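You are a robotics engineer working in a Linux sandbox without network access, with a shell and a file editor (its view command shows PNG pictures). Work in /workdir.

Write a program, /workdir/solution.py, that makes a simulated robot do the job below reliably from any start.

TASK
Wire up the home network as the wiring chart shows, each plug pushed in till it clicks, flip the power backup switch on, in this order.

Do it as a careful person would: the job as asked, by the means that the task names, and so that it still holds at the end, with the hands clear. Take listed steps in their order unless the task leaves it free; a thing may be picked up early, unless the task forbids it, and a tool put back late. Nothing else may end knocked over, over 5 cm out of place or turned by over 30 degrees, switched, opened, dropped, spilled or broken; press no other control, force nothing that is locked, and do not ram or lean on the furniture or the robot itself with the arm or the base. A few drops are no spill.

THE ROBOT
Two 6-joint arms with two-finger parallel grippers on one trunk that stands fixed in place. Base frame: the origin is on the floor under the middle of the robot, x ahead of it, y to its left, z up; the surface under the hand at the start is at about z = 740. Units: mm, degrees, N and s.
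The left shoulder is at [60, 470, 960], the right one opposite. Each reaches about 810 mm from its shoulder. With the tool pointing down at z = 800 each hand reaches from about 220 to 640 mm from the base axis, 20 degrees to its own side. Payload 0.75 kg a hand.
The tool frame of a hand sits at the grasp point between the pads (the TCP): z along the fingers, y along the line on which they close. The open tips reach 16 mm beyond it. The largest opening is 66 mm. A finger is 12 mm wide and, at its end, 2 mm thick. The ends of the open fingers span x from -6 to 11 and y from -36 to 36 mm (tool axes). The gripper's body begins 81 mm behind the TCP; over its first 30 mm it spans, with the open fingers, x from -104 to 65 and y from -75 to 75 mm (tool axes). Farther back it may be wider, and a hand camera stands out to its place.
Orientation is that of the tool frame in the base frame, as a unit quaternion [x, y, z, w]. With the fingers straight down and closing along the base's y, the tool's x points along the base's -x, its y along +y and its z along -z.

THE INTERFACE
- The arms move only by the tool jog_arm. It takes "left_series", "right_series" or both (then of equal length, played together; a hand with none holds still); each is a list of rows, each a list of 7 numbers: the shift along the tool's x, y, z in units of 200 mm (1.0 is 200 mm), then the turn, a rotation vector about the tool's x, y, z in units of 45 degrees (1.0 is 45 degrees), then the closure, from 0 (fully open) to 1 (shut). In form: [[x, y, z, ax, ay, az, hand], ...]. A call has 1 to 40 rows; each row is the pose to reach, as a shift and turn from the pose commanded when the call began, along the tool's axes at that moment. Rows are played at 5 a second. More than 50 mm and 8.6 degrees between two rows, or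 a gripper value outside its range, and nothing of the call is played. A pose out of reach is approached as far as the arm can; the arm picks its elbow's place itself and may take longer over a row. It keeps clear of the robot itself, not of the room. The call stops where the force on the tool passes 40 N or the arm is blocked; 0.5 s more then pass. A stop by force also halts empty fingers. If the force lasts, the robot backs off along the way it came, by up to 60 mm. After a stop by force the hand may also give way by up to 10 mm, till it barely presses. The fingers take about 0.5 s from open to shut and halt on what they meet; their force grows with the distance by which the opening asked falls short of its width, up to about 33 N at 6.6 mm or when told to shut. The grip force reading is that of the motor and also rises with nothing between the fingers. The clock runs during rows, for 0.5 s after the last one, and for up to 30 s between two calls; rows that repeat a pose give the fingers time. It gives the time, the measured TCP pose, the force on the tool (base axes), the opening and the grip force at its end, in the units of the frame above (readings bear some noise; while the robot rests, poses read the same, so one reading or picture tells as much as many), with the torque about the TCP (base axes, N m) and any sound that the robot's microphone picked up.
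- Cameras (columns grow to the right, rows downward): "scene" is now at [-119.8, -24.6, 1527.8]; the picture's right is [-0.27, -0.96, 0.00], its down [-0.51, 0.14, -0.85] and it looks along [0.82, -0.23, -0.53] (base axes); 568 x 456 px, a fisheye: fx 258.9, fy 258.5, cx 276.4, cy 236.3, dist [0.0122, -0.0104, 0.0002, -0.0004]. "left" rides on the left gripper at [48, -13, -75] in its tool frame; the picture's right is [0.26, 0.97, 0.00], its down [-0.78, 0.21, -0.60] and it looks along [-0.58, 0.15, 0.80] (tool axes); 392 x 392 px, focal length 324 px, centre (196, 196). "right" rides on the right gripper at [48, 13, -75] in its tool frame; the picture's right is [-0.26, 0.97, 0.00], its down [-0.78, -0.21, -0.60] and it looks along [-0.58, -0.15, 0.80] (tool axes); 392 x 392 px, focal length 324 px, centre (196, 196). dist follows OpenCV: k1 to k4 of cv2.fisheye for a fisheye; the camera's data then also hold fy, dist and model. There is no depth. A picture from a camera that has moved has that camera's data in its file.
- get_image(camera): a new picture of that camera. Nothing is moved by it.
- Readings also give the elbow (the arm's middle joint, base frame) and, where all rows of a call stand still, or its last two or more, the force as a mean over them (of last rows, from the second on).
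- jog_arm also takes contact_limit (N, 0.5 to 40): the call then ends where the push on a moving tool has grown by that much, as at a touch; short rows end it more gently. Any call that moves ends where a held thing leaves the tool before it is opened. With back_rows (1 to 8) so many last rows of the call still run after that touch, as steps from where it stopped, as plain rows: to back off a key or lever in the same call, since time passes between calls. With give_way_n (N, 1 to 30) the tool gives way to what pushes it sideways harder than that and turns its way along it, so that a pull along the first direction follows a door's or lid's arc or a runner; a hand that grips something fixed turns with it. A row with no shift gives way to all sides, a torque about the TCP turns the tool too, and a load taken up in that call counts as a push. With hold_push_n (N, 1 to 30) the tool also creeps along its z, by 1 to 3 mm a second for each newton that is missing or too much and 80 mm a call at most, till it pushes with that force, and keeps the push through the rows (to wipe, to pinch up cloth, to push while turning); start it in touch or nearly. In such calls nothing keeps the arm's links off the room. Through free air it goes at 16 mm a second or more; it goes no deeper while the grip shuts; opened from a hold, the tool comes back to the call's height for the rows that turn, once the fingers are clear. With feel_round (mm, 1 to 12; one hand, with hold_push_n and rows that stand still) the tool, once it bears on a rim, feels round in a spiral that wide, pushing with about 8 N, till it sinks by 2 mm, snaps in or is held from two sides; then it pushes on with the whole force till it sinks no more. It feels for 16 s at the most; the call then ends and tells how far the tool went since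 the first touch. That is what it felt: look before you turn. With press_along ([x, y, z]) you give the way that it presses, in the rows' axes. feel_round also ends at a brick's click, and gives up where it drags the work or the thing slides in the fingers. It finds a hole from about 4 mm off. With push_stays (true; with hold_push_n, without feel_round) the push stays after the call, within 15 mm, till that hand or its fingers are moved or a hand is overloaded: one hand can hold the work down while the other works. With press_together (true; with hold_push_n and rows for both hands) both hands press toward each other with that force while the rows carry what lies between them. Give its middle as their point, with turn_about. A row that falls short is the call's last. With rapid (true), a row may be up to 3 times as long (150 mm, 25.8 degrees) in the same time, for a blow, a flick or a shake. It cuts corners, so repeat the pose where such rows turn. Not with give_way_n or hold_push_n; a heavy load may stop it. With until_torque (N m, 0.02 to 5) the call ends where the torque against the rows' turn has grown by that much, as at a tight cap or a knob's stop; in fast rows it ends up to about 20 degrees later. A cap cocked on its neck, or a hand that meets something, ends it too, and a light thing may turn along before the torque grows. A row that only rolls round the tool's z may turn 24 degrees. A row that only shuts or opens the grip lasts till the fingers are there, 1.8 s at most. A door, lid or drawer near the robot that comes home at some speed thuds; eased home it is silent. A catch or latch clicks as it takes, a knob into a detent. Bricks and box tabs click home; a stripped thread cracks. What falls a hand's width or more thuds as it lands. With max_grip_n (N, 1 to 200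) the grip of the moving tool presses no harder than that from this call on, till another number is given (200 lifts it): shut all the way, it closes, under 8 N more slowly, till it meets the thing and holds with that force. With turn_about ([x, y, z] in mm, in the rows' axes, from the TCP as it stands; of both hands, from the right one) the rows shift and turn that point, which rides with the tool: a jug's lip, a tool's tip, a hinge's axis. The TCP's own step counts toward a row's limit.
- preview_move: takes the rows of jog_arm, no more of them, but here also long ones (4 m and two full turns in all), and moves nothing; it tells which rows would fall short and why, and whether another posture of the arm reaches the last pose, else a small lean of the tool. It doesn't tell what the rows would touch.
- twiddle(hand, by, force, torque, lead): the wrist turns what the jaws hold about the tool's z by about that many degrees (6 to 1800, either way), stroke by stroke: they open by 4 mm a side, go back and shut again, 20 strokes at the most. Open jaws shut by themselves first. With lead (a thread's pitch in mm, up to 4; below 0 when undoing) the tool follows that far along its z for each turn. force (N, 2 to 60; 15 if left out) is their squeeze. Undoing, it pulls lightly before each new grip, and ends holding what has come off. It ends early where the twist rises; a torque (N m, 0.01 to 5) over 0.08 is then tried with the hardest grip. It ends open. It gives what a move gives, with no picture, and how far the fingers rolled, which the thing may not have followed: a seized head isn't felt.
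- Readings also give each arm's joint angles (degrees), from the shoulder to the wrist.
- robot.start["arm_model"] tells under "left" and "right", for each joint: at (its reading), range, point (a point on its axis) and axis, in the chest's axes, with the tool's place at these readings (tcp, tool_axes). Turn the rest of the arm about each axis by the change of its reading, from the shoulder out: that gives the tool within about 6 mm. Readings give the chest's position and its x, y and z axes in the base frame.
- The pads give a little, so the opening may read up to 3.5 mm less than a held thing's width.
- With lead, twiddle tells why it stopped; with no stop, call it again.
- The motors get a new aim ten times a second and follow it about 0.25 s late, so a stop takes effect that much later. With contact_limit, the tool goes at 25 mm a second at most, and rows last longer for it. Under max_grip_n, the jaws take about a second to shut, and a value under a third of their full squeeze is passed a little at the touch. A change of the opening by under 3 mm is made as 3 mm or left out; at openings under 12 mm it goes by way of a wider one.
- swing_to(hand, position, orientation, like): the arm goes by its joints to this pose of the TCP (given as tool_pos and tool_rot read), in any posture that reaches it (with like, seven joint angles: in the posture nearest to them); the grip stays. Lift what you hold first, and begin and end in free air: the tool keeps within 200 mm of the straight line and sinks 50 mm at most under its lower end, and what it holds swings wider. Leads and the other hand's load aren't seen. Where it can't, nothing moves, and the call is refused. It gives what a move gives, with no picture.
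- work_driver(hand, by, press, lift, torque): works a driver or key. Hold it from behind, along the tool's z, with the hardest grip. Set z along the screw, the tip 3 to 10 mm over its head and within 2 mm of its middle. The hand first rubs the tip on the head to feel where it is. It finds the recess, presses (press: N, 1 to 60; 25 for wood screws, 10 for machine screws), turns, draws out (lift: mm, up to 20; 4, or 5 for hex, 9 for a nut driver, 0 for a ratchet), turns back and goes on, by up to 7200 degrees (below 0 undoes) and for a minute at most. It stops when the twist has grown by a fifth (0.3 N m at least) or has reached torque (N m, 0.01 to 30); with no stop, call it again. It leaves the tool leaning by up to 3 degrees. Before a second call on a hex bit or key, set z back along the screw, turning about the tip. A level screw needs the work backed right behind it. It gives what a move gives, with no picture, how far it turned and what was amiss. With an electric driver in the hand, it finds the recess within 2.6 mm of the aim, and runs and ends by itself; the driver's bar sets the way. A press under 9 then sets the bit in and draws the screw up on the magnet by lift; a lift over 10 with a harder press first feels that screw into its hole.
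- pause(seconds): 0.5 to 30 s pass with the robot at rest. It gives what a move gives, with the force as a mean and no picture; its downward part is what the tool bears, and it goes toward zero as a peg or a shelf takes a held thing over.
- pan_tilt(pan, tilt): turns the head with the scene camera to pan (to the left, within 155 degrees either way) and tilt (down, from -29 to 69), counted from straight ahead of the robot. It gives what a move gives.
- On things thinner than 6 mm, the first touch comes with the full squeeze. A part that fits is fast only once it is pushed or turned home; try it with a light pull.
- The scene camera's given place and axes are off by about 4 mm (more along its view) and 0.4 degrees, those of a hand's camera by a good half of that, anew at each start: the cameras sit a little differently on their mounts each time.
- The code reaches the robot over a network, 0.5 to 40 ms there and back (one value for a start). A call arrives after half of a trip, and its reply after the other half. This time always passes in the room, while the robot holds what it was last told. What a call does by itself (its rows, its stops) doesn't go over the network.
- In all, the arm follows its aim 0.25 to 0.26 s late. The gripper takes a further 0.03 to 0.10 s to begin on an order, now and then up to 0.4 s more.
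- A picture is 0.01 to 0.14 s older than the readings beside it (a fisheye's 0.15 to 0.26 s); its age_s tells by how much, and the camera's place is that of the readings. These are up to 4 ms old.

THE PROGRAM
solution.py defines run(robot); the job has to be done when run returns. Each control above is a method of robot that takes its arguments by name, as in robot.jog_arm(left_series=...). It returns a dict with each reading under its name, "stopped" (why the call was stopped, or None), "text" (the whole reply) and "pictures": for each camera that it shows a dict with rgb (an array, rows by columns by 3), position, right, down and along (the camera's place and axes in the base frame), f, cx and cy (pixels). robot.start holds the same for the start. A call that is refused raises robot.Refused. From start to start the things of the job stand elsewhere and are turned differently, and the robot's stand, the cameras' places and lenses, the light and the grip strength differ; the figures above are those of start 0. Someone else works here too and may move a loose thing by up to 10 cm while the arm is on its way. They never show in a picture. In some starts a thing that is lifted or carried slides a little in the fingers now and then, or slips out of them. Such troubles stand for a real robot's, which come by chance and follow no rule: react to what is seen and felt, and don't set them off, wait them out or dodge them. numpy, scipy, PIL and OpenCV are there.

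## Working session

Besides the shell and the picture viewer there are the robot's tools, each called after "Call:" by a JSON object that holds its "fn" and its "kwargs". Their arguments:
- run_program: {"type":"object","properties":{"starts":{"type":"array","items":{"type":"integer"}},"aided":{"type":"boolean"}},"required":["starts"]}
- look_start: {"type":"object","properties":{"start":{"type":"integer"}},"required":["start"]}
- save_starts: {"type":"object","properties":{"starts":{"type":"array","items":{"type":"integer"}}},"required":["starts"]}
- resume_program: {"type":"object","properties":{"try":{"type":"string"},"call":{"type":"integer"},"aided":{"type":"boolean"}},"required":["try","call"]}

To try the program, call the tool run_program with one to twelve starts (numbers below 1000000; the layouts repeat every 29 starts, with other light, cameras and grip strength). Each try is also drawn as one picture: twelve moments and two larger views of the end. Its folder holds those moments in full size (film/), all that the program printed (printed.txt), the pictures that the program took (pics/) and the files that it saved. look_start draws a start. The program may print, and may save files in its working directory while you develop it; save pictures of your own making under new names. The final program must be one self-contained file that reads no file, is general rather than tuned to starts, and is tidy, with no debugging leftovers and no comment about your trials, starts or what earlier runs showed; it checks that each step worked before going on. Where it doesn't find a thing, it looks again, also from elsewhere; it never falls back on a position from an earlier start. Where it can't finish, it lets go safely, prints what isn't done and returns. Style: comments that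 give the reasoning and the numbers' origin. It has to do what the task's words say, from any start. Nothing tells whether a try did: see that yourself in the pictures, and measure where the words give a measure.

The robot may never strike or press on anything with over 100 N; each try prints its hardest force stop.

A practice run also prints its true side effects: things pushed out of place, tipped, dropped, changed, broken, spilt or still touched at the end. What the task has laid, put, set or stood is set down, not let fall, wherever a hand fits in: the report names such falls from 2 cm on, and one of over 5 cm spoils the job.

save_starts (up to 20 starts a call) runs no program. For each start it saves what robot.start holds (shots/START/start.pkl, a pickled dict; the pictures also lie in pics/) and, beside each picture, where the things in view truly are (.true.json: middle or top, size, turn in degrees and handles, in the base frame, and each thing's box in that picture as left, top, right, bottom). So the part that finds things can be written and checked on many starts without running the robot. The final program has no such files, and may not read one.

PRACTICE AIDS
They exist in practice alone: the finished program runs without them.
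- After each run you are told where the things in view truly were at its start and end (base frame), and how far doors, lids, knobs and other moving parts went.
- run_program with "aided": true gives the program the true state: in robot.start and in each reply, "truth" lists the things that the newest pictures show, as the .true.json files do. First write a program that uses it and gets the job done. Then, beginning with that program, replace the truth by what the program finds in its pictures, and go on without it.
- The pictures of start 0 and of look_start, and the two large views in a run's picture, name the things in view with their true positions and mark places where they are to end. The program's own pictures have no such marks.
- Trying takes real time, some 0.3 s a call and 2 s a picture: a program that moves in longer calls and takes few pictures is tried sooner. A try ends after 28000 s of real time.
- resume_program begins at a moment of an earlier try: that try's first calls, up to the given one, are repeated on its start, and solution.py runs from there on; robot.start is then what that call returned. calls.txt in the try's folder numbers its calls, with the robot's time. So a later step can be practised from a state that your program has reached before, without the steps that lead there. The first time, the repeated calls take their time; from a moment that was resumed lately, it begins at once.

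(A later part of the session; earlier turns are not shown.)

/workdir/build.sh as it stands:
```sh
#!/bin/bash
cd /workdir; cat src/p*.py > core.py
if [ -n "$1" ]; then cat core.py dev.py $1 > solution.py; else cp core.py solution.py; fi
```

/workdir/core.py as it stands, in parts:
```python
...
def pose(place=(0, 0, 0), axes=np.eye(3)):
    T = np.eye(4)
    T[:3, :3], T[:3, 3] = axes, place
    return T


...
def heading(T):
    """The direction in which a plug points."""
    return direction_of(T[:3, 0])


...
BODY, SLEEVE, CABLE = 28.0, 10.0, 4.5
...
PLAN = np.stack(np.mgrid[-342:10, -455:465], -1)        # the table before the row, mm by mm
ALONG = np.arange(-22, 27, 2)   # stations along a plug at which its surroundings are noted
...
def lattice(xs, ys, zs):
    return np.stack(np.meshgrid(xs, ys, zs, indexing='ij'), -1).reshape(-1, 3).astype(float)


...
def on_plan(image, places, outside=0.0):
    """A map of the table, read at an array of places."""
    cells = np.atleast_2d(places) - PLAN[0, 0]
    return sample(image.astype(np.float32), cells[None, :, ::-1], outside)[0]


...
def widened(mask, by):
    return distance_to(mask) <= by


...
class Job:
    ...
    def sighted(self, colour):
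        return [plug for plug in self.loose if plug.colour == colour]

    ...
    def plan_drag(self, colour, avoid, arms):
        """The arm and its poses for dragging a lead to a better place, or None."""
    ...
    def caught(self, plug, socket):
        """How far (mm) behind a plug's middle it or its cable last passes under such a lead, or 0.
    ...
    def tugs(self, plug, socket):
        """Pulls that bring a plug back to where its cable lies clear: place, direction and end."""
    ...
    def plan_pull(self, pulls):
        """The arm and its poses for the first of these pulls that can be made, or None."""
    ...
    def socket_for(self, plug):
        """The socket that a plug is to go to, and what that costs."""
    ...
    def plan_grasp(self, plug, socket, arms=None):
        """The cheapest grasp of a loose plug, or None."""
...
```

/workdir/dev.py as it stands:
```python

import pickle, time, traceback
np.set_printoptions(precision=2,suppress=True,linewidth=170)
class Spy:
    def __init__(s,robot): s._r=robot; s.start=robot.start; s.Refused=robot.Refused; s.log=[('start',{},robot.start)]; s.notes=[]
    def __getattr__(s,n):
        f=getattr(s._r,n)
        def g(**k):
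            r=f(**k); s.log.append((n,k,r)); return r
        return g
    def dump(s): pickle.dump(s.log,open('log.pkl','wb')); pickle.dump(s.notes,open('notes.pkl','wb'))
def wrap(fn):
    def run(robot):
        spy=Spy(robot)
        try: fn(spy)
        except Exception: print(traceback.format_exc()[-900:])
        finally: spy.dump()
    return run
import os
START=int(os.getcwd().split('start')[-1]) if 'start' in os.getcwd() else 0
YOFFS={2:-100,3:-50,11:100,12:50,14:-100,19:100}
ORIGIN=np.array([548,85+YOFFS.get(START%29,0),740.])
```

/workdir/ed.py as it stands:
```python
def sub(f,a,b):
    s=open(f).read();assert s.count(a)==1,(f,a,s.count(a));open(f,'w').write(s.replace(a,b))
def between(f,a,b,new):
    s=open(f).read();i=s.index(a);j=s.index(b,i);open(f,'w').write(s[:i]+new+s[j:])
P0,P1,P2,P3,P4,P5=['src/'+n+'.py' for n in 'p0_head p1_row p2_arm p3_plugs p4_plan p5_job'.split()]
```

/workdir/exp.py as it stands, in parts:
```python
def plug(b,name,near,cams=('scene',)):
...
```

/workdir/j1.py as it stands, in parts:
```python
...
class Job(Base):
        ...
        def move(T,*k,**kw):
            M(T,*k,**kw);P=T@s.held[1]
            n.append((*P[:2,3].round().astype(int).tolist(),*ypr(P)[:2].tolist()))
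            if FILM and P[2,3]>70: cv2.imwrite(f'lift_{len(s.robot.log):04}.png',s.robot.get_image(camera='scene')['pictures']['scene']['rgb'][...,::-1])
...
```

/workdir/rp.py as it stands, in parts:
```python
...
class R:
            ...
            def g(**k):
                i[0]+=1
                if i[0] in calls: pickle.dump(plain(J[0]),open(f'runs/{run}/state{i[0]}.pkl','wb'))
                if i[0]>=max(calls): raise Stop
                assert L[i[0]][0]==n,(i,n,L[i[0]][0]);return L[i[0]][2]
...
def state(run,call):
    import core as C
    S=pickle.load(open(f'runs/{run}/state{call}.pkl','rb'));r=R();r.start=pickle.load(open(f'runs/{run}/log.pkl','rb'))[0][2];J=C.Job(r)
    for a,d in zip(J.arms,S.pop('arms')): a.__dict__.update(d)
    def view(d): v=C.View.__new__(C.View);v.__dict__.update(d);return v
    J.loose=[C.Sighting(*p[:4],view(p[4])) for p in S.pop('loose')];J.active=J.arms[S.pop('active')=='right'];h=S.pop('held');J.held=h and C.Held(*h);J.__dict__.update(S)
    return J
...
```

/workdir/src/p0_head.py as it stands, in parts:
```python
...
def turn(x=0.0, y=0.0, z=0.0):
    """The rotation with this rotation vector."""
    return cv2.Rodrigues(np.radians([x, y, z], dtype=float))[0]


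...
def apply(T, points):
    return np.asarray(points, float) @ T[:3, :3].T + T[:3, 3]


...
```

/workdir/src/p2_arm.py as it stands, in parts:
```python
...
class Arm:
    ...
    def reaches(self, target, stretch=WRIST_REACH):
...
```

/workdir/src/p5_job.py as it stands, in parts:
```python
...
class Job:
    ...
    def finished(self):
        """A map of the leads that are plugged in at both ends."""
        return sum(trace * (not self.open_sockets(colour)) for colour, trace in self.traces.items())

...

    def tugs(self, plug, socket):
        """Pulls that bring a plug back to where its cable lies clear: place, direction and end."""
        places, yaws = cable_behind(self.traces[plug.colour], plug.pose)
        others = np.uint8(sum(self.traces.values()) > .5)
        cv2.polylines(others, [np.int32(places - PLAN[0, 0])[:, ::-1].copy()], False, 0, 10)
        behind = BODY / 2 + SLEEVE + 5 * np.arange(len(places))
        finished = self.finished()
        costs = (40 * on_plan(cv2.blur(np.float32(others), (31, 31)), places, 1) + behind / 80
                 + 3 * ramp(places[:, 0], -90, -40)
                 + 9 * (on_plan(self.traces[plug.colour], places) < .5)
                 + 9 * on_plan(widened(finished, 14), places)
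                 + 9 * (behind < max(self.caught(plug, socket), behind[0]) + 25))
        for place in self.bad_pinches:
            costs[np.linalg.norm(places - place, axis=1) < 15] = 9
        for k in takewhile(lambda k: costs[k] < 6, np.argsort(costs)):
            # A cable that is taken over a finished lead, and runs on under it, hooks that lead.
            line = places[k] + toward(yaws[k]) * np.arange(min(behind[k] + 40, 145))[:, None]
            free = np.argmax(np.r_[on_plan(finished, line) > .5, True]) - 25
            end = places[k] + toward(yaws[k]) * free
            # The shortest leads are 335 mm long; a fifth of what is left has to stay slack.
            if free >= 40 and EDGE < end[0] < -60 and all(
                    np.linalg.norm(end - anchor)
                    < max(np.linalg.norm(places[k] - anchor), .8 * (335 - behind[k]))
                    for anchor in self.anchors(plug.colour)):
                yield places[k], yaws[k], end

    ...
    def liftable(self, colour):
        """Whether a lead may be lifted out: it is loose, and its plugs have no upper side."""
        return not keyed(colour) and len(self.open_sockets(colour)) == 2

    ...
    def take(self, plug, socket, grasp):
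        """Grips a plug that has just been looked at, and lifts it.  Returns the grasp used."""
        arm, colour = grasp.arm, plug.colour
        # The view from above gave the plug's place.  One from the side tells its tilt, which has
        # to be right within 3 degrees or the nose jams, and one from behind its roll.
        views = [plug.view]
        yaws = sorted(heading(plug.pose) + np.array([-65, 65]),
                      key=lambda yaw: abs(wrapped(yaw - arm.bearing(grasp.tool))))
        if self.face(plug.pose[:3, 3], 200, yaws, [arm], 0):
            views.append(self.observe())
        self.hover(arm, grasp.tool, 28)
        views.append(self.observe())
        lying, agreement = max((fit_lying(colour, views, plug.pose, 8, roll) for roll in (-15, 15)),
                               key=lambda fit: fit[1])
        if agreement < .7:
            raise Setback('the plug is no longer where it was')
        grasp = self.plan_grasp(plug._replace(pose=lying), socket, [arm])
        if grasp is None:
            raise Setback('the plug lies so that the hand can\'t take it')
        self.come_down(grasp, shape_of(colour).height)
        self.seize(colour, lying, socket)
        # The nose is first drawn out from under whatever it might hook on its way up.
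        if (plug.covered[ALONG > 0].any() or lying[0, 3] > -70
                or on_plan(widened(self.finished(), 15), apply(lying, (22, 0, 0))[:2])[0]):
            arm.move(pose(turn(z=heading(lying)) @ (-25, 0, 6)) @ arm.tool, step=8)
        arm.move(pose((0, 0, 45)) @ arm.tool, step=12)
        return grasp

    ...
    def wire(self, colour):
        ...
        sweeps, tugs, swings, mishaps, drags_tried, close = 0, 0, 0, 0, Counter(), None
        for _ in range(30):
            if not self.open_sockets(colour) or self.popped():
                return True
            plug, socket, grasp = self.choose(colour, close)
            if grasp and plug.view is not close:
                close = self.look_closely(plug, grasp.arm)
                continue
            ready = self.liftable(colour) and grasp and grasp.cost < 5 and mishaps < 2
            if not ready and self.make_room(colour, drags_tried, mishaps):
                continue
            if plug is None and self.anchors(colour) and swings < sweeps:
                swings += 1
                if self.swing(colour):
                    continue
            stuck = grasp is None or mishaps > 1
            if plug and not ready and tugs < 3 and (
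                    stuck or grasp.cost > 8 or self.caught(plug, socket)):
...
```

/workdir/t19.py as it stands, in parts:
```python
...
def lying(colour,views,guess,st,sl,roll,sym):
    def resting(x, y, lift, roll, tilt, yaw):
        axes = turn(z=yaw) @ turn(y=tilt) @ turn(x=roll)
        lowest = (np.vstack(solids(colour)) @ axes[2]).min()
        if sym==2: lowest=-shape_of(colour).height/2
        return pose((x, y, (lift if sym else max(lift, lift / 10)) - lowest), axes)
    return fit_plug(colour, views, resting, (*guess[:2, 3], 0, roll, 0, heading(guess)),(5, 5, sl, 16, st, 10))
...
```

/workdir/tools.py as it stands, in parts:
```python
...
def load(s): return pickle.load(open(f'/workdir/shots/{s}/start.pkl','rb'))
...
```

```bash
cd /workdir && cat > t56.py <<'E'
import pickle,sys,numpy as np
np.set_printoptions(precision=1,suppress=True,linewidth=170)
L=pickle.load(open('runs/042_start21/log.pkl','rb'))
print(np.array(L[0][2]['arm_model']['left']['range']))
for c in (979,980,1007,1008,751,752):
    n,k,r=L[c]
    h='left' if 'left_series' in k else 'right'
    print(c,np.array(k[h+'_series'])[:,:6]*[200,200,200,45,45,45])
    print(r['text'])
E
python t56.py | cut -c1-250 | head -170
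```

```text
[[-175.  175.]
 [-104.   70.]
 [   0.    0.]
 [   2.  178.]
 [-175.  175.]
 [-105.  126.]
 [-175.  175.]]
979 [[  1.9   1.2  -0.1   0.    0.    0.2]
 [  7.6   1.1  -2.8  -0.1  -0.2   0.4]
 [ 13.3   0.9  -5.6  -0.2  -0.3   0.6]
 [ 19.    0.6  -8.4  -0.2  -0.2   0.7]
 [ 24.6   0.4 -11.3   0.    0.    0.8]
 [ 24.6   0.4 -11.3   0.    0.    0.8]]
time: 1528.0
left_tool_pos: [453.6, 46.5, 802.5]
left_tool_rot: [-0.686, 0.723, 0.05, 0.07]
left_force: [-20.5, 24.3, 7.3]
left_torque: [0.03, -0.07, 0.01]
left_grip_width: 13.2
left_grip_force: 33.2
left_joint angles: [49.8, 67.0, 0.0, 27.4, -7.7, 91.8, 136.8]
left_elbow: [252.8, 241.1, 1022.0]
left hand out of reach, approached as far as the arm can: row 5 (row 5: joint 2 at its end (1 is at the shoulder); short by 4.0 mm and 0.0 degrees)
right_tool_pos: [328.0, -421.6, 991.6]
right_tool_rot: [-0.026, 1.0, 0.011, 0.012]
right_force: [2.2, 0.9, -0.2]
right_torque: [-0.04, -0.03, -0.02]
right_grip_width: 66.0
right_grip_force: 0.0
right_joint angles: [9.5, -15.7, 0.0, 119.9, 1.1, 74.2, 6.2]
right_elbow: [37.0, -474.0, 1265.1]
left joints allow a turn about the tool's z of: [310.0, -30.0]
chest position: [-0.2, 0.1, 959.9]
chest axes: [[1.0, 0.0, 0.0], [0.0, 1.0, 0.0], [0.0, 0.0, 1.0]]
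head pan, tilt: [-0.1, 48.1]
stops so far: 2, the hardest at 40 N
980 [[ -0.5  -4.7 -20.5   1.6   1.2  -0.3]
 [ -3.7  -4.7 -36.6   1.6   1.2  -0.2]
 [ -3.7  -4.7 -36.6   1.6   1.2  -0.2]]
time: 1529.4
left_tool_pos: [450.9, 49.0, 806.9]
left_tool_rot: [-0.683, 0.725, 0.059, 0.072]
left_force: [-10.7, 13.3, 0.5]
left_torque: [-0.17, -0.07, 0.01]
left_grip_width: 13.2
left_grip_force: 32.9
left_joint angles: [49.8, 66.7, 0.0, 27.2, -7.7, 93.3, 136.4]
left_elbow: [253.0, 240.9, 1024.3]
right_tool_pos: [328.0, -421.6, 991.6]
right_tool_rot: [-0.026, 1.0, 0.011, 0.012]
right_force: [1.2, 0.4, -0.4]
right_torque: [-0.02, 0.01, -0.03]
right_grip_width: 66.0
right_grip_force: 0.0
right_joint angles: [9.5, -15.7, 0.0, 119.9, 1.1, 74.2, 6.1]
right_elbow: [36.0, -474.0, 1265.0]
left joints allow a turn about the tool's z of: [310.0, -30.0]
chest position: [-0.2, 0.1, 959.9]
chest axes: [[1.0, 0.0, 0.0], [0.0, 1.0, 0.0], [0.0, 0.0, 1.0]]
head pan, tilt: [-0.1, 48.1]
stops so far: 2, the hardest at 40 N
1007 [[  0.9   0.8  -2.3  -0.1   0.1   0.2]
 [  6.3   0.7  -5.5  -0.2  -0.1   0.4]
 [ 11.7   0.5  -8.8  -0.2  -0.3   0.5]
 [ 17.1   0.3 -12.2  -0.2  -0.2   0.6]
 [ 22.5   0.1 -15.5  -0.    0.1   0.8]
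 [ 22.5   0.1 -15.5  -0.    0.1   0.8]]
time: 1577.2
left_tool_pos: [403.9, 42.2, 791.3]
left_tool_rot: [0.789, -0.601, -0.112, -0.064]
left_force: [-10.2, 14.4, 6.7]
left_torque: [0.08, 0.06, 0.05]
left_grip_width: 13.2
left_grip_force: 33.0
left_joint angles: [52.5, 67.6, 0.0, 29.0, -3.7, 97.7, 157.8]
left_elbow: [242.9, 232.1, 1019.1]
right_tool_pos: [327.7, -422.0, 992.8]
right_tool_rot: [-0.027, 0.999, 0.01, 0.015]
right_force: [0.9, 0.4, -0.4]
right_torque: [0.05, 0.02, -0.04]
right_grip_width: 66.0
right_grip_force: 0.2
right_joint angles: [9.6, -16.0, 0.0, 120.0, 0.9, 74.3, 6.2]
right_elbow: [35.0, -474.0, 1265.1]
left joints allow a turn about the tool's z of: [330.0, -10.0]
chest position: [-0.2, 0.1, 959.9]
chest axes: [[1.0, 0.0, 0.0], [0.0, 1.0, 0.0], [0.0, 0.0, 1.0]]
head pan, tilt: [-0.1, 48.1]
stops so far: 2, the hardest at 40 N
1008 [[ -0.3  -2.3 -20.    1.    1.7  -0.2]
 [ -4.2  -1.7 -32.9   1.    1.7  -0.1]
 [ -8.2  -1.  -45.7   1.1   1.7   0. ]
 [ -8.2  -1.  -45.7   1.1   1.7   0. ]]
time: 1578.8
left_tool_pos: [407.7, 37.5, 836.2]
left_tool_rot: [0.788, -0.605, -0.097, -0.06]
left_force: [-16.6, 21.3, 3.4]
left_torque: [-0.17, -0.07, 0.0]
left_grip_width: 13.2
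left_grip_force: 33.0
left_joint angles: [52.5, 65.8, 0.0, 23.7, -3.8, 102.9, 157.0]
left_elbow: [241.0, 233.1, 1029.2]
right_tool_pos: [327.7, -422.0, 992.8]
right_tool_rot: [-0.027, 0.999, 0.01, 0.015]
right_force: [1.1, -0.5, -0.7]
right_torque: [0.03, 0.0, 0.03]
right_grip_width: 66.0
right_grip_force: 0.0
right_joint angles: [9.6, -16.0, 0.0, 120.0, 0.9, 74.3, 6.2]
right_elbow: [35.0, -474.0, 1265.1]
left joints allow a turn about the tool's z of: [330.0, -10.0]
chest position: [-0.2, 0.1, 959.9]
chest axes: [[1.0, 0.0, 0.0], [0.0, 1.0, 0.0], [0.0, 0.0, 1.0]]
head pan, tilt: [-0.1, 48.1]
stops so far: 2, the hardest at 40 N
751 [[   1.4   -0.6    1.5    0.1   -0.1   -0.1]
 [  -2.6    2.3  -19.4    0.8   -2.4    0.4]
 [  -5.9    3.9  -40.2    1.8   -4.5    1. ]
 [ -10.1    6.6  -61.     2.6   -6.8    1.6]
 [ -14.2    9.3  -81.8    3.3   -9.2    2.1]
 [ -18.4   11.9 -102.7    4.1  -11.5    2.7]
 [ -22.5   14.5 -123.5    4.8  -13.8    3.3]
 [ -26.7   17.1 -144.3    5.6  -16.2    3.9]
 [ -30.9   19.7 -165.1    6.4  -18.5    4.5]
 [ -37.5   23.2 -187.9    6.9  -21.2    5.3]
 [ -41.6   25.6 -208.7    7.7  -23.5    5.9]
 [ -45.7   28.1 -229.5    8.5  -25.8    6.5]
 [ -49.9   30.5 -250.4    9.3  -28.2    7.1]
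 [ -54.    32.9 -271.2   10.1  -30.5    7.7]
 [ -58.2   35.2 -292.1   10.9  -32.9    8.4]
 [ -62.3   37.5 -312.9   11.7  -35.2    8.8]
 [ -58.8   45.4 -316.    13.7  -36.8    7.9]
 [ -63.2   48.4 -336.9   14.5  -39.2    8.5]
 [ -67.6   51.3 -357.7   15.3  -41.6    9. ]
 [ -67.6   51.3 -357.7   15.3  -41.6    9. ]]
time: 1132.0
left_tool_pos: [324.2, 415.3, 997.3]
left_tool_rot: [0.014, 0.999, -0.04, 0.029]
left_force: [1.6, -0.3, 1.0]
left_torque: [-0.01, 0.14, 0.01]
left_grip_width: 66.0
left_grip_force: 0.1
left_joint angles: [8.7, -18.1, 0.0, 121.1, 4.2, 73.2, 6.0]
left_elbow: [24.0, 476.2, 1263.9]
right_tool_pos: [437.4, 8.1, 912.2]
right_tool_rot: [-0.105, 0.904, -0.034, 0.412]
right_force: [3.4, 2.1, -3.0]
right_torque: [-0.13, -0.16, -0.1]
right_grip_width: 9.1
right_grip_force: 33.4
right_joint angles: [64.4, 41.3, 0.0, 68.7, -53.2, 56.5, 76.7]
right_elbow: [164.9, -251.0, 1145.8]
right joints allow a turn about the tool's z of: [90.0, -250.0]
chest position: [-0.1, 0.1, 959.9]
chest axes: [[1.0, 0.0, -0.0001], [0.0, 1.0, 0.0], [0.0001, 0.0, 1.0]]
head pan, tilt: [-0.1, 48.1]
stops so far: 1
stopped in row 11 (right hand): the arm was blocked; the commanded pose is now the measured one
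752 [[  -6.5   -3.    -5.2   -0.1   -0.3    0.8]
 [   0.8  -13.4   -3.4    2.5    0.7    4.3]
 [   8.   -23.9   -1.6    5.     1.7    7.8]
 [  15.3  -34.3    0.2    7.6    2.7   11.3]
 [  22.6  -44.8    2.    10.2    3.6   14.8]
 [  29.8  -55.3    3.8   12.7    4.6   18.3]
 [  37.1  -65.8    5.6   15.3    5.5   21.8]
 [  44.4  -76.2    7.4   17.9    6.5   25.3]
 [  51.7  -86.8    9.2   20.5    7.5   28.8]
 [  59.   -97.3   11.    23.1    8.4   32.3]
 [  66.3 -107.8   12.8   25.7    9.4   35.8]
 [  73.6 -118.3   14.6   28.2   10.3   39.4]
```

View /workdir/v/a.png

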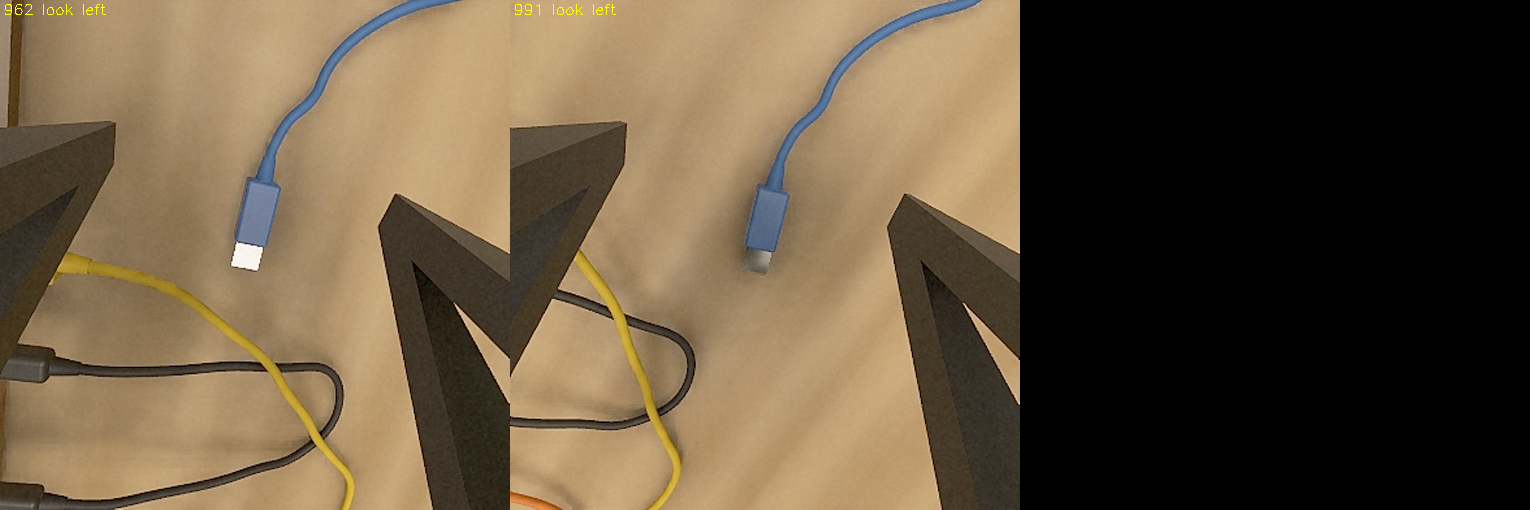

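```bash
cd /workdir && sed -n 1,400p src/p4_plan.py
```

```text
# ------------------------------------------------------------------------------------------------
# Planning grasps
# ------------------------------------------------------------------------------------------------
# At a pitch of 22 the fingers' front edges are upright and stay clear of a device's front; at 42
# the back of the hand is still 15 mm over the cables.  The more pitch, the farther the reach; near
# the shoulder it takes less, or the wrist would be straight.
PITCHES = (22, 26, 30, 34, 38, 42, 14)
# Held this high, a lead's other end is off the table.
HANGING = {'dc': 360, 'usb': 400, 'jack': 420, 'net': 470}
# A way to take a plug.  With no socket it serves only to lay the plug down in a better place.
# Costs, here and below, only rank choices.  Their yardstick: laying a plug down and taking it
# again costs 2, a grip by its top alone 3, and one that is likely to catch a cable 6.
Grasp = namedtuple('Grasp', 'cost arm tool opening socket')


def home(socket):
    """The pose of a plug that is pushed home: its body touches the device."""
    return pose((-BODY / 2, SOCKET_Y[socket], SOCKET_Z))


def outward(colour, socket):
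    """1 for the left one of a lead's two sockets, -1 for the right one."""
    return 1 if socket == CHART[colour][1] else -1


def hanging_place(end, side):
    """The y at which a lead is let down, to be laid out toward y = end: 290 mm before that, but
    within the free part of the table."""
    return np.clip(end - 290 * side, -400, 400)


def landing(end, side):
    """Where that lead's free end comes to lie."""
    return np.array([-200, hanging_place(end, side) + 100 * side])


def keyed(colour):
    return CHART[colour][0] in ('net', 'usb')


def hold(colour, pitch, along=0.0):
    """The tool in the frame of a plug, with the fingertips 1.2 mm over the plug's underside."""
    tips = apply(tool_pose((0, 0, 0), 0, pitch), FINGER[2:4])
    return tool_pose((along - tips[:, 0].mean(), 0,
                      1.2 - shape_of(colour).height / 2 - tips[:, 2].min()), 0, pitch)


def lowest_tip(tool, opening):
    return min(apply(tool, finger_outline(opening, side)[1:4])[:, 2].min() for side in (-1, 1))


def roll_of(plug):
    return np.degrees(np.arctan2(plug[2, 1], plug[2, 2]))


def hand_points(opening):
    """Points on the fingers and on the gripper's body, in tool axes, from the description."""
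    fingers = [lattice(np.linspace(-2 - 35 * t, TIP_BACK + 19.5 * t, 3),
                       np.outer([-1, 1], opening / 2 + np.array([0, 2.1 + 40 * t])).ravel(),
                       [TIP_Z - (TIP_Z + 81) * t]) for t in np.linspace(0, 1, 14)]
    body = lattice(np.linspace(-104, 68, 9), np.linspace(-75, 75, 9), [-78, -111])
    return np.vstack(fingers + [body])


def obstacles(sockets):
    """Boxes (low and high corner) that the hand keeps out of, given the sockets that hold plugs."""
    boxes = [[(0, d.y - d.width / 2, 0), (d.depth, d.y + d.width / 2, BOARD + d.height + 3)]
             for d in DEVICES.values()]
    boxes += [[(4, -438, 0), (115, 338, BOARD)],
              [(85, -90, 0), (115, 90, 135)],           # the router's aerials
              [(135, -999, 0), (999, 999, 400)],        # the chart behind the row
              [(-400, 465, 0), (135, 999, 65)]]         # other people's things to the left
    boxes += [[(-BODY - SLEEVE, SOCKET_Y[s] - 8, SOCKET_Z - 7), (0, SOCKET_Y[s] + 8, SOCKET_Z + 7)]
              for s in sockets]
    return np.array(boxes, float)


def collides(tool, opening, boxes, margin=2.0):
    points = apply(tool, hand_points(opening))[:, None]
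    return bool(((points > boxes[:, 0] - margin) & (points < boxes[:, 1] + margin)).all(-1).any())


def finger_places(sighting):
    """Where the fingers may come down: cost, place along the plug, height, room left and right."""
    places, covered = [], sighting.covered
    # With cables over both of its ends, a plug can't slip out either way.
    pinned = covered[ALONG < -8].any() and covered[ALONG > 8].any()
    for along in (0, -3, 3, -6, 6, -9):
        under = (ALONG >= along - 10) & (ALONG <= along + 7)    # a finger's length at cable height
        room = sighting.room[:, under].min(1)
        cost = abs(along) / 20 + 6 * (covered[under].any() or pinned) + covered.any()
        if room.min() >= 4:     # enough for the tip, whose slanted back then pushes a cable away
            places.append((cost + max(0, 9 - room.min()) / 4, along, 1.2, np.clip(room - 2, 2, 8)))
        places.append((cost + 3 - room.min() / 10, along, CABLE + .7, np.array([5, 5])))
    return places


def tool_at(sighting, pitch, along, low, room):
    """The tool's pose and opening for taking a plug, with the fingertips `low` over the table."""
    shape, roll = shape_of(sighting.colour), roll_of(sighting.pose)
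    # The fingers right a plug that is rolled by 20 degrees but jam on its corners from 30 on, so
    # the hand leans by the rest; at 40 degrees the gripper's body comes down to the cables.
    lean = np.sign(roll) * np.clip(abs(roll) - 18, 0, 40)
    rest = np.radians(abs(roll - lean))
    room = np.minimum(room, max(4, 8 - abs(lean) / 2))
    width = shape.width * np.cos(rest) + (shape.height - 2 * shape.rounding) * np.sin(rest)
    opening = width + room.sum()
    frame = sighting.pose @ pose(axes=turn(x=lean - roll)) @ pose((0, (room[0] - room[1]) / 2, 0))
    tool = frame @ hold(sighting.colour, pitch, along)
    lift = max(0, low - lowest_tip(tool, opening))
    return pose(frame[:3, 2] / frame[2, 2] * lift) @ tool, opening


# ------------------------------------------------------------------------------------------------
# Planning to drag a lead
# ------------------------------------------------------------------------------------------------
# A loose lead lies as a U.  Pinched at its bend and dragged, it follows like a trailer.  A Drag
# holds the bend's places, how far the U has turned at each, and how far it is pushed together.
Drag = namedtuple('Drag', 'places turns squeeze')
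EDGE = -330                     # the bend stays on the table, whose near edge is at -348


def on_plan(image, places, outside=0.0):
    """A map of the table, read at an array of places."""
    cells = np.atleast_2d(places) - PLAN[0, 0]
    return sample(image.astype(np.float32), cells[None, :, ::-1], outside)[0]


def distance_to(mask):
    return cv2.distanceTransform(np.uint8(mask < .5), cv2.DIST_L2, 3)


def widened(mask, by):
    return distance_to(mask) <= by


def circle(place, radius):
    """A map of the table that marks all within a radius of a place."""
    return np.linalg.norm(PLAN - place, axis=-1) < radius


def under_loop(colour):
    """The part of the table that a lead hangs over when both its ends are plugged in."""
    left, right = (SOCKET_Y[socket] for socket in CHART[colour][1:])
    # Finished loops reach 165 to 195 mm out from the row, and bulge to a width of 90 mm at least.
    size = (190, max(45, (left - right) / 2))
    inside = ((np.abs(PLAN - [0, (left + right) / 2]) / size) ** 2.5).sum(-1) < 1
    # Near the row the cables are high, where the fingers are 30 mm wider than at their tips.
    return inside | (PLAN[..., 0] > -100) & (PLAN[..., 1] < left + 35) & (PLAN[..., 1] > right - 35)


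def cable_behind(trace, plug):
    """Places 5 mm apart along the first 150 mm of a plug's cable, and its direction at each.

    Where another lead hides the cable, it is taken to run straight on.
    """
    places, yaws = [apply(plug, (-BODY / 2 - SLEEVE, 0, 0))[:2]], [heading(plug) + 180]
    bends = np.arange(-30, 31, 5)
    for _ in range(30):
        ways = toward(yaws[-1] + bends)
        probes = places[-1] + ways[:, None] * np.arange(3, 19, 2)[:, None]
        seen = on_plan(trace, probes.reshape(-1, 2)).reshape(len(bends), -1).mean(1)
        best = np.argmax(seen - np.abs(bends) / 150)
        places.append(places[-1] + 5 * ways[best])
        yaws.append(yaws[-1] + .7 * bends[best])
    count = 1 + np.flatnonzero(np.r_[True, on_plan(trace, places)[1:] > .5])[-1]
    return np.array(places[:count]), np.array(yaws[:count])


def drags(bend, front):
    """Ways to drag a U by its bend: back along its length, and then to either side."""
    length = np.linalg.norm(front - bend)
    ahead = (front - bend) / length
    for x, aside in lattice(EDGE + np.array([0, 25, 50, 80]), np.arange(-330, 331, 30), [0])[:, :2]:
        corner = bend - ahead * max(0, bend[0] - x) / max(.7, ahead[0])
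        places = np.vstack([np.linspace(bend, corner, 8)[:-1],
                            np.linspace(corner, (x, corner[1] + aside), 25)])
        turns, squeeze, trailing = [], 0, front
        for place in places:
            way = trailing - place
            squeeze = max(squeeze, length - np.linalg.norm(way))
            trailing = place + way * min(1, length / np.linalg.norm(way))
            turns.append(np.degrees(np.arctan2(way @ [-ahead[1], ahead[0]], way @ ahead)))
        yield Drag(places, np.array(turns), squeeze)


def dragged(points, drag, k=-1):
    """Where points of the U are at a step of the drag."""
    return drag.places[k] + (points - drag.places[0]) @ turn(z=drag.turns[k])[:2, :2].T


def pinch(place, yaw, pitch, lean):
    """The tool with its fingertips on the table at a place, leaning toward the row by `lean`."""
    tool = pose(axes=turn(y=lean)) @ tool_pose((0, 0, 0), yaw, pitch)
    lowest = min(apply(tool, FINGER[2:4]), key=lambda corner: corner[2])
    return pose((*place, 0) - lowest) @ tool
```

```bash
cd /workdir && time python rp.py 042_start21 725 730 && cat > t57.py <<'E'
from rp import *
import core as C, numpy as np
np.set_printoptions(precision=1,suppress=True,linewidth=170)
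J=state('042_start21',730);J.spots={c:[] for c in C.CHART}
for p in J.sighted('green'):
    s,c=J.socket_for(p);g=J.plan_grasp(p,s)
    print(p.pose[:2,3],C.heading(p.pose),s,c,g and g.cost,'caught',J.caught(p,s),p.covered.astype(int))
    print(' tugs',[(a.round(),round(b),c.round()) for a,b,c in list(J.tugs(p,s))[:3]], J.plan_pull(J.tugs(p,s)) is not None)
pl=J.plan_drag('green',np.zeros(C.PLAN.shape[:2],bool),J.arms)
print(pl and (pl[0].hand,[t[:2,3].round() for t in pl[1]]))
E
python t57.py
```

```text
[-48.8  -2.7] 10.52316822962727 ('desk speaker', 'IN') 0.5 6.0 caught 0 [0 0 0 0 0 0 0 0 0 0 0 0 0 0 0 0 0 0 0 0 0 0 0 0 0]
 tugs [(array([-97., -12.]), 191, array([-160.,  -23.])), (array([-102.,  -13.]), 191, array([-170.,  -25.])), (array([-107.,  -13.]), 191, array([-180.,  -27.]))] True
[-26.7 -60.2] 16.419049614907163 ('desk speaker', 'IN') 0.0 3.92 caught 15 [0 0 0 1 1 1 0 0 0 0 0 0 0 0 0 0 0 0 0 0 0 0 0 0 0]
 tugs [(array([-93., -80.]), 196, array([-173., -103.])), (array([-88., -78.]), 196, array([-164., -101.])), (array([-98., -81.]), 196, array([-183., -106.]))] True
('right', [array([-238.,  -82.]), array([-301., -102.]), array([-304., -213.]), array([-303., -325.]), array([-303., -436.])])
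real	0m49.217s
user	0m47.694s
sys	0m1.704s
```

```bash
cd /workdir && cp -r src src_042 && cat > fix6.py <<'E'
from ed import *
sub(P5,'''    def tugs(self, plug, socket):
''','''    def trapped(self, plug):
        """Whether a finished lead crosses so close behind a plug that, if the plug were lifted, it
        would lodge between the slanting fingers and the stiff sleeve."""
        behind = apply(plug.pose, lattice(-np.arange(BODY / 2 + SLEEVE + 15), [0], [0]))
        return on_plan(self.finished(), behind[:, :2]).max() > .5

    def tugs(self, plug, socket):
''')
sub(P5,'''            ready = self.liftable(colour) and grasp and grasp.cost < 5 and mishaps < 2
''','''            ready = (self.liftable(colour) and grasp and grasp.cost < 5 and mishaps < 2
                     and not self.trapped(plug))
''')
sub(P5,'''        if (plug.covered[ALONG > 0].any() or lying[0, 3] > -70
                or on_plan(widened(self.finished(), 15), apply(lying, (22, 0, 0))[:2])[0]):
            arm.move(pose(turn(z=heading(lying)) @ (-25, 0, 6)) @ arm.tool, step=8)
''','''        drawn = pose(turn(z=heading(lying)) @ (-25, 0, 6)) @ arm.tool
        if arm.reaches(drawn, 600) and (
                plug.covered[ALONG > 0].any() or lying[0, 3] > -70
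                or on_plan(widened(self.finished(), 15), apply(lying, (22, 0, 0))[:2])[0]):
            arm.move(drawn, step=8)
''')
E
python fix6.py && ./build.sh j1.py && grep -n "^BODY\|SLEEVE =\|SLEEVE,.*=" src/*.py | head -3; cat >> t57.py <<'E'
print([J.trapped(p) for p in J.sighted('green')])
E
python t57.py | tail -1
cat > t58.py <<'E'
# how often would the draw-back have been out of reach by the new test, over all logged takes?
import pickle,sys,glob,numpy as np
for f in sorted(glob.glob('runs/04[02]_*/log.pkl')):
    L=pickle.load(open(f,'rb'));n=0;m=[]
    for i,(nm,k,r) in enumerate(L):
        if nm=='jog_arm':
            h='left' if 'left_series' in k else 'right'
            q=r[h+'_joint angles']
            if q[1]>66 or any('out of reach' in x for x in r): m.append((i,q[1],'OUT' if any('out of reach' in x for x in r) else ''))
    print(f.split('/')[1],len(m),[x for x in m if x[2]][:6],max([x[1] for x in m],default=0))
E
python t58.py
```

```text
src/p3_plugs.py:10:BODY, SLEEVE, CABLE = 28.0, 10.0, 4.5
[np.False_, np.True_]
040_start1031 2 [] 69.8
040_start523 0 [] 0
040_start736 1 [] 66.7
040_start756 0 [] 0
040_start797 0 [] 0
040_start831 0 [] 0
040_start844 0 [] 0
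040_start882 0 [] 0
040_start909 0 [] 0
040_start937 0 [] 0
040_start964 0 [] 0
040_start991 1 [] 66.1
042_start1245 4 [] 67.7
042_start1274 0 [] 0
042_start1303 1 [] 66.1
042_start1332 0 [] 0
042_start1361 0 [] 0
042_start1478 0 [] 0
042_start21 8 [(979, 67.0, 'OUT'), (1134, 68.1, 'OUT')] 68.1
042_start27 0 [] 0
```

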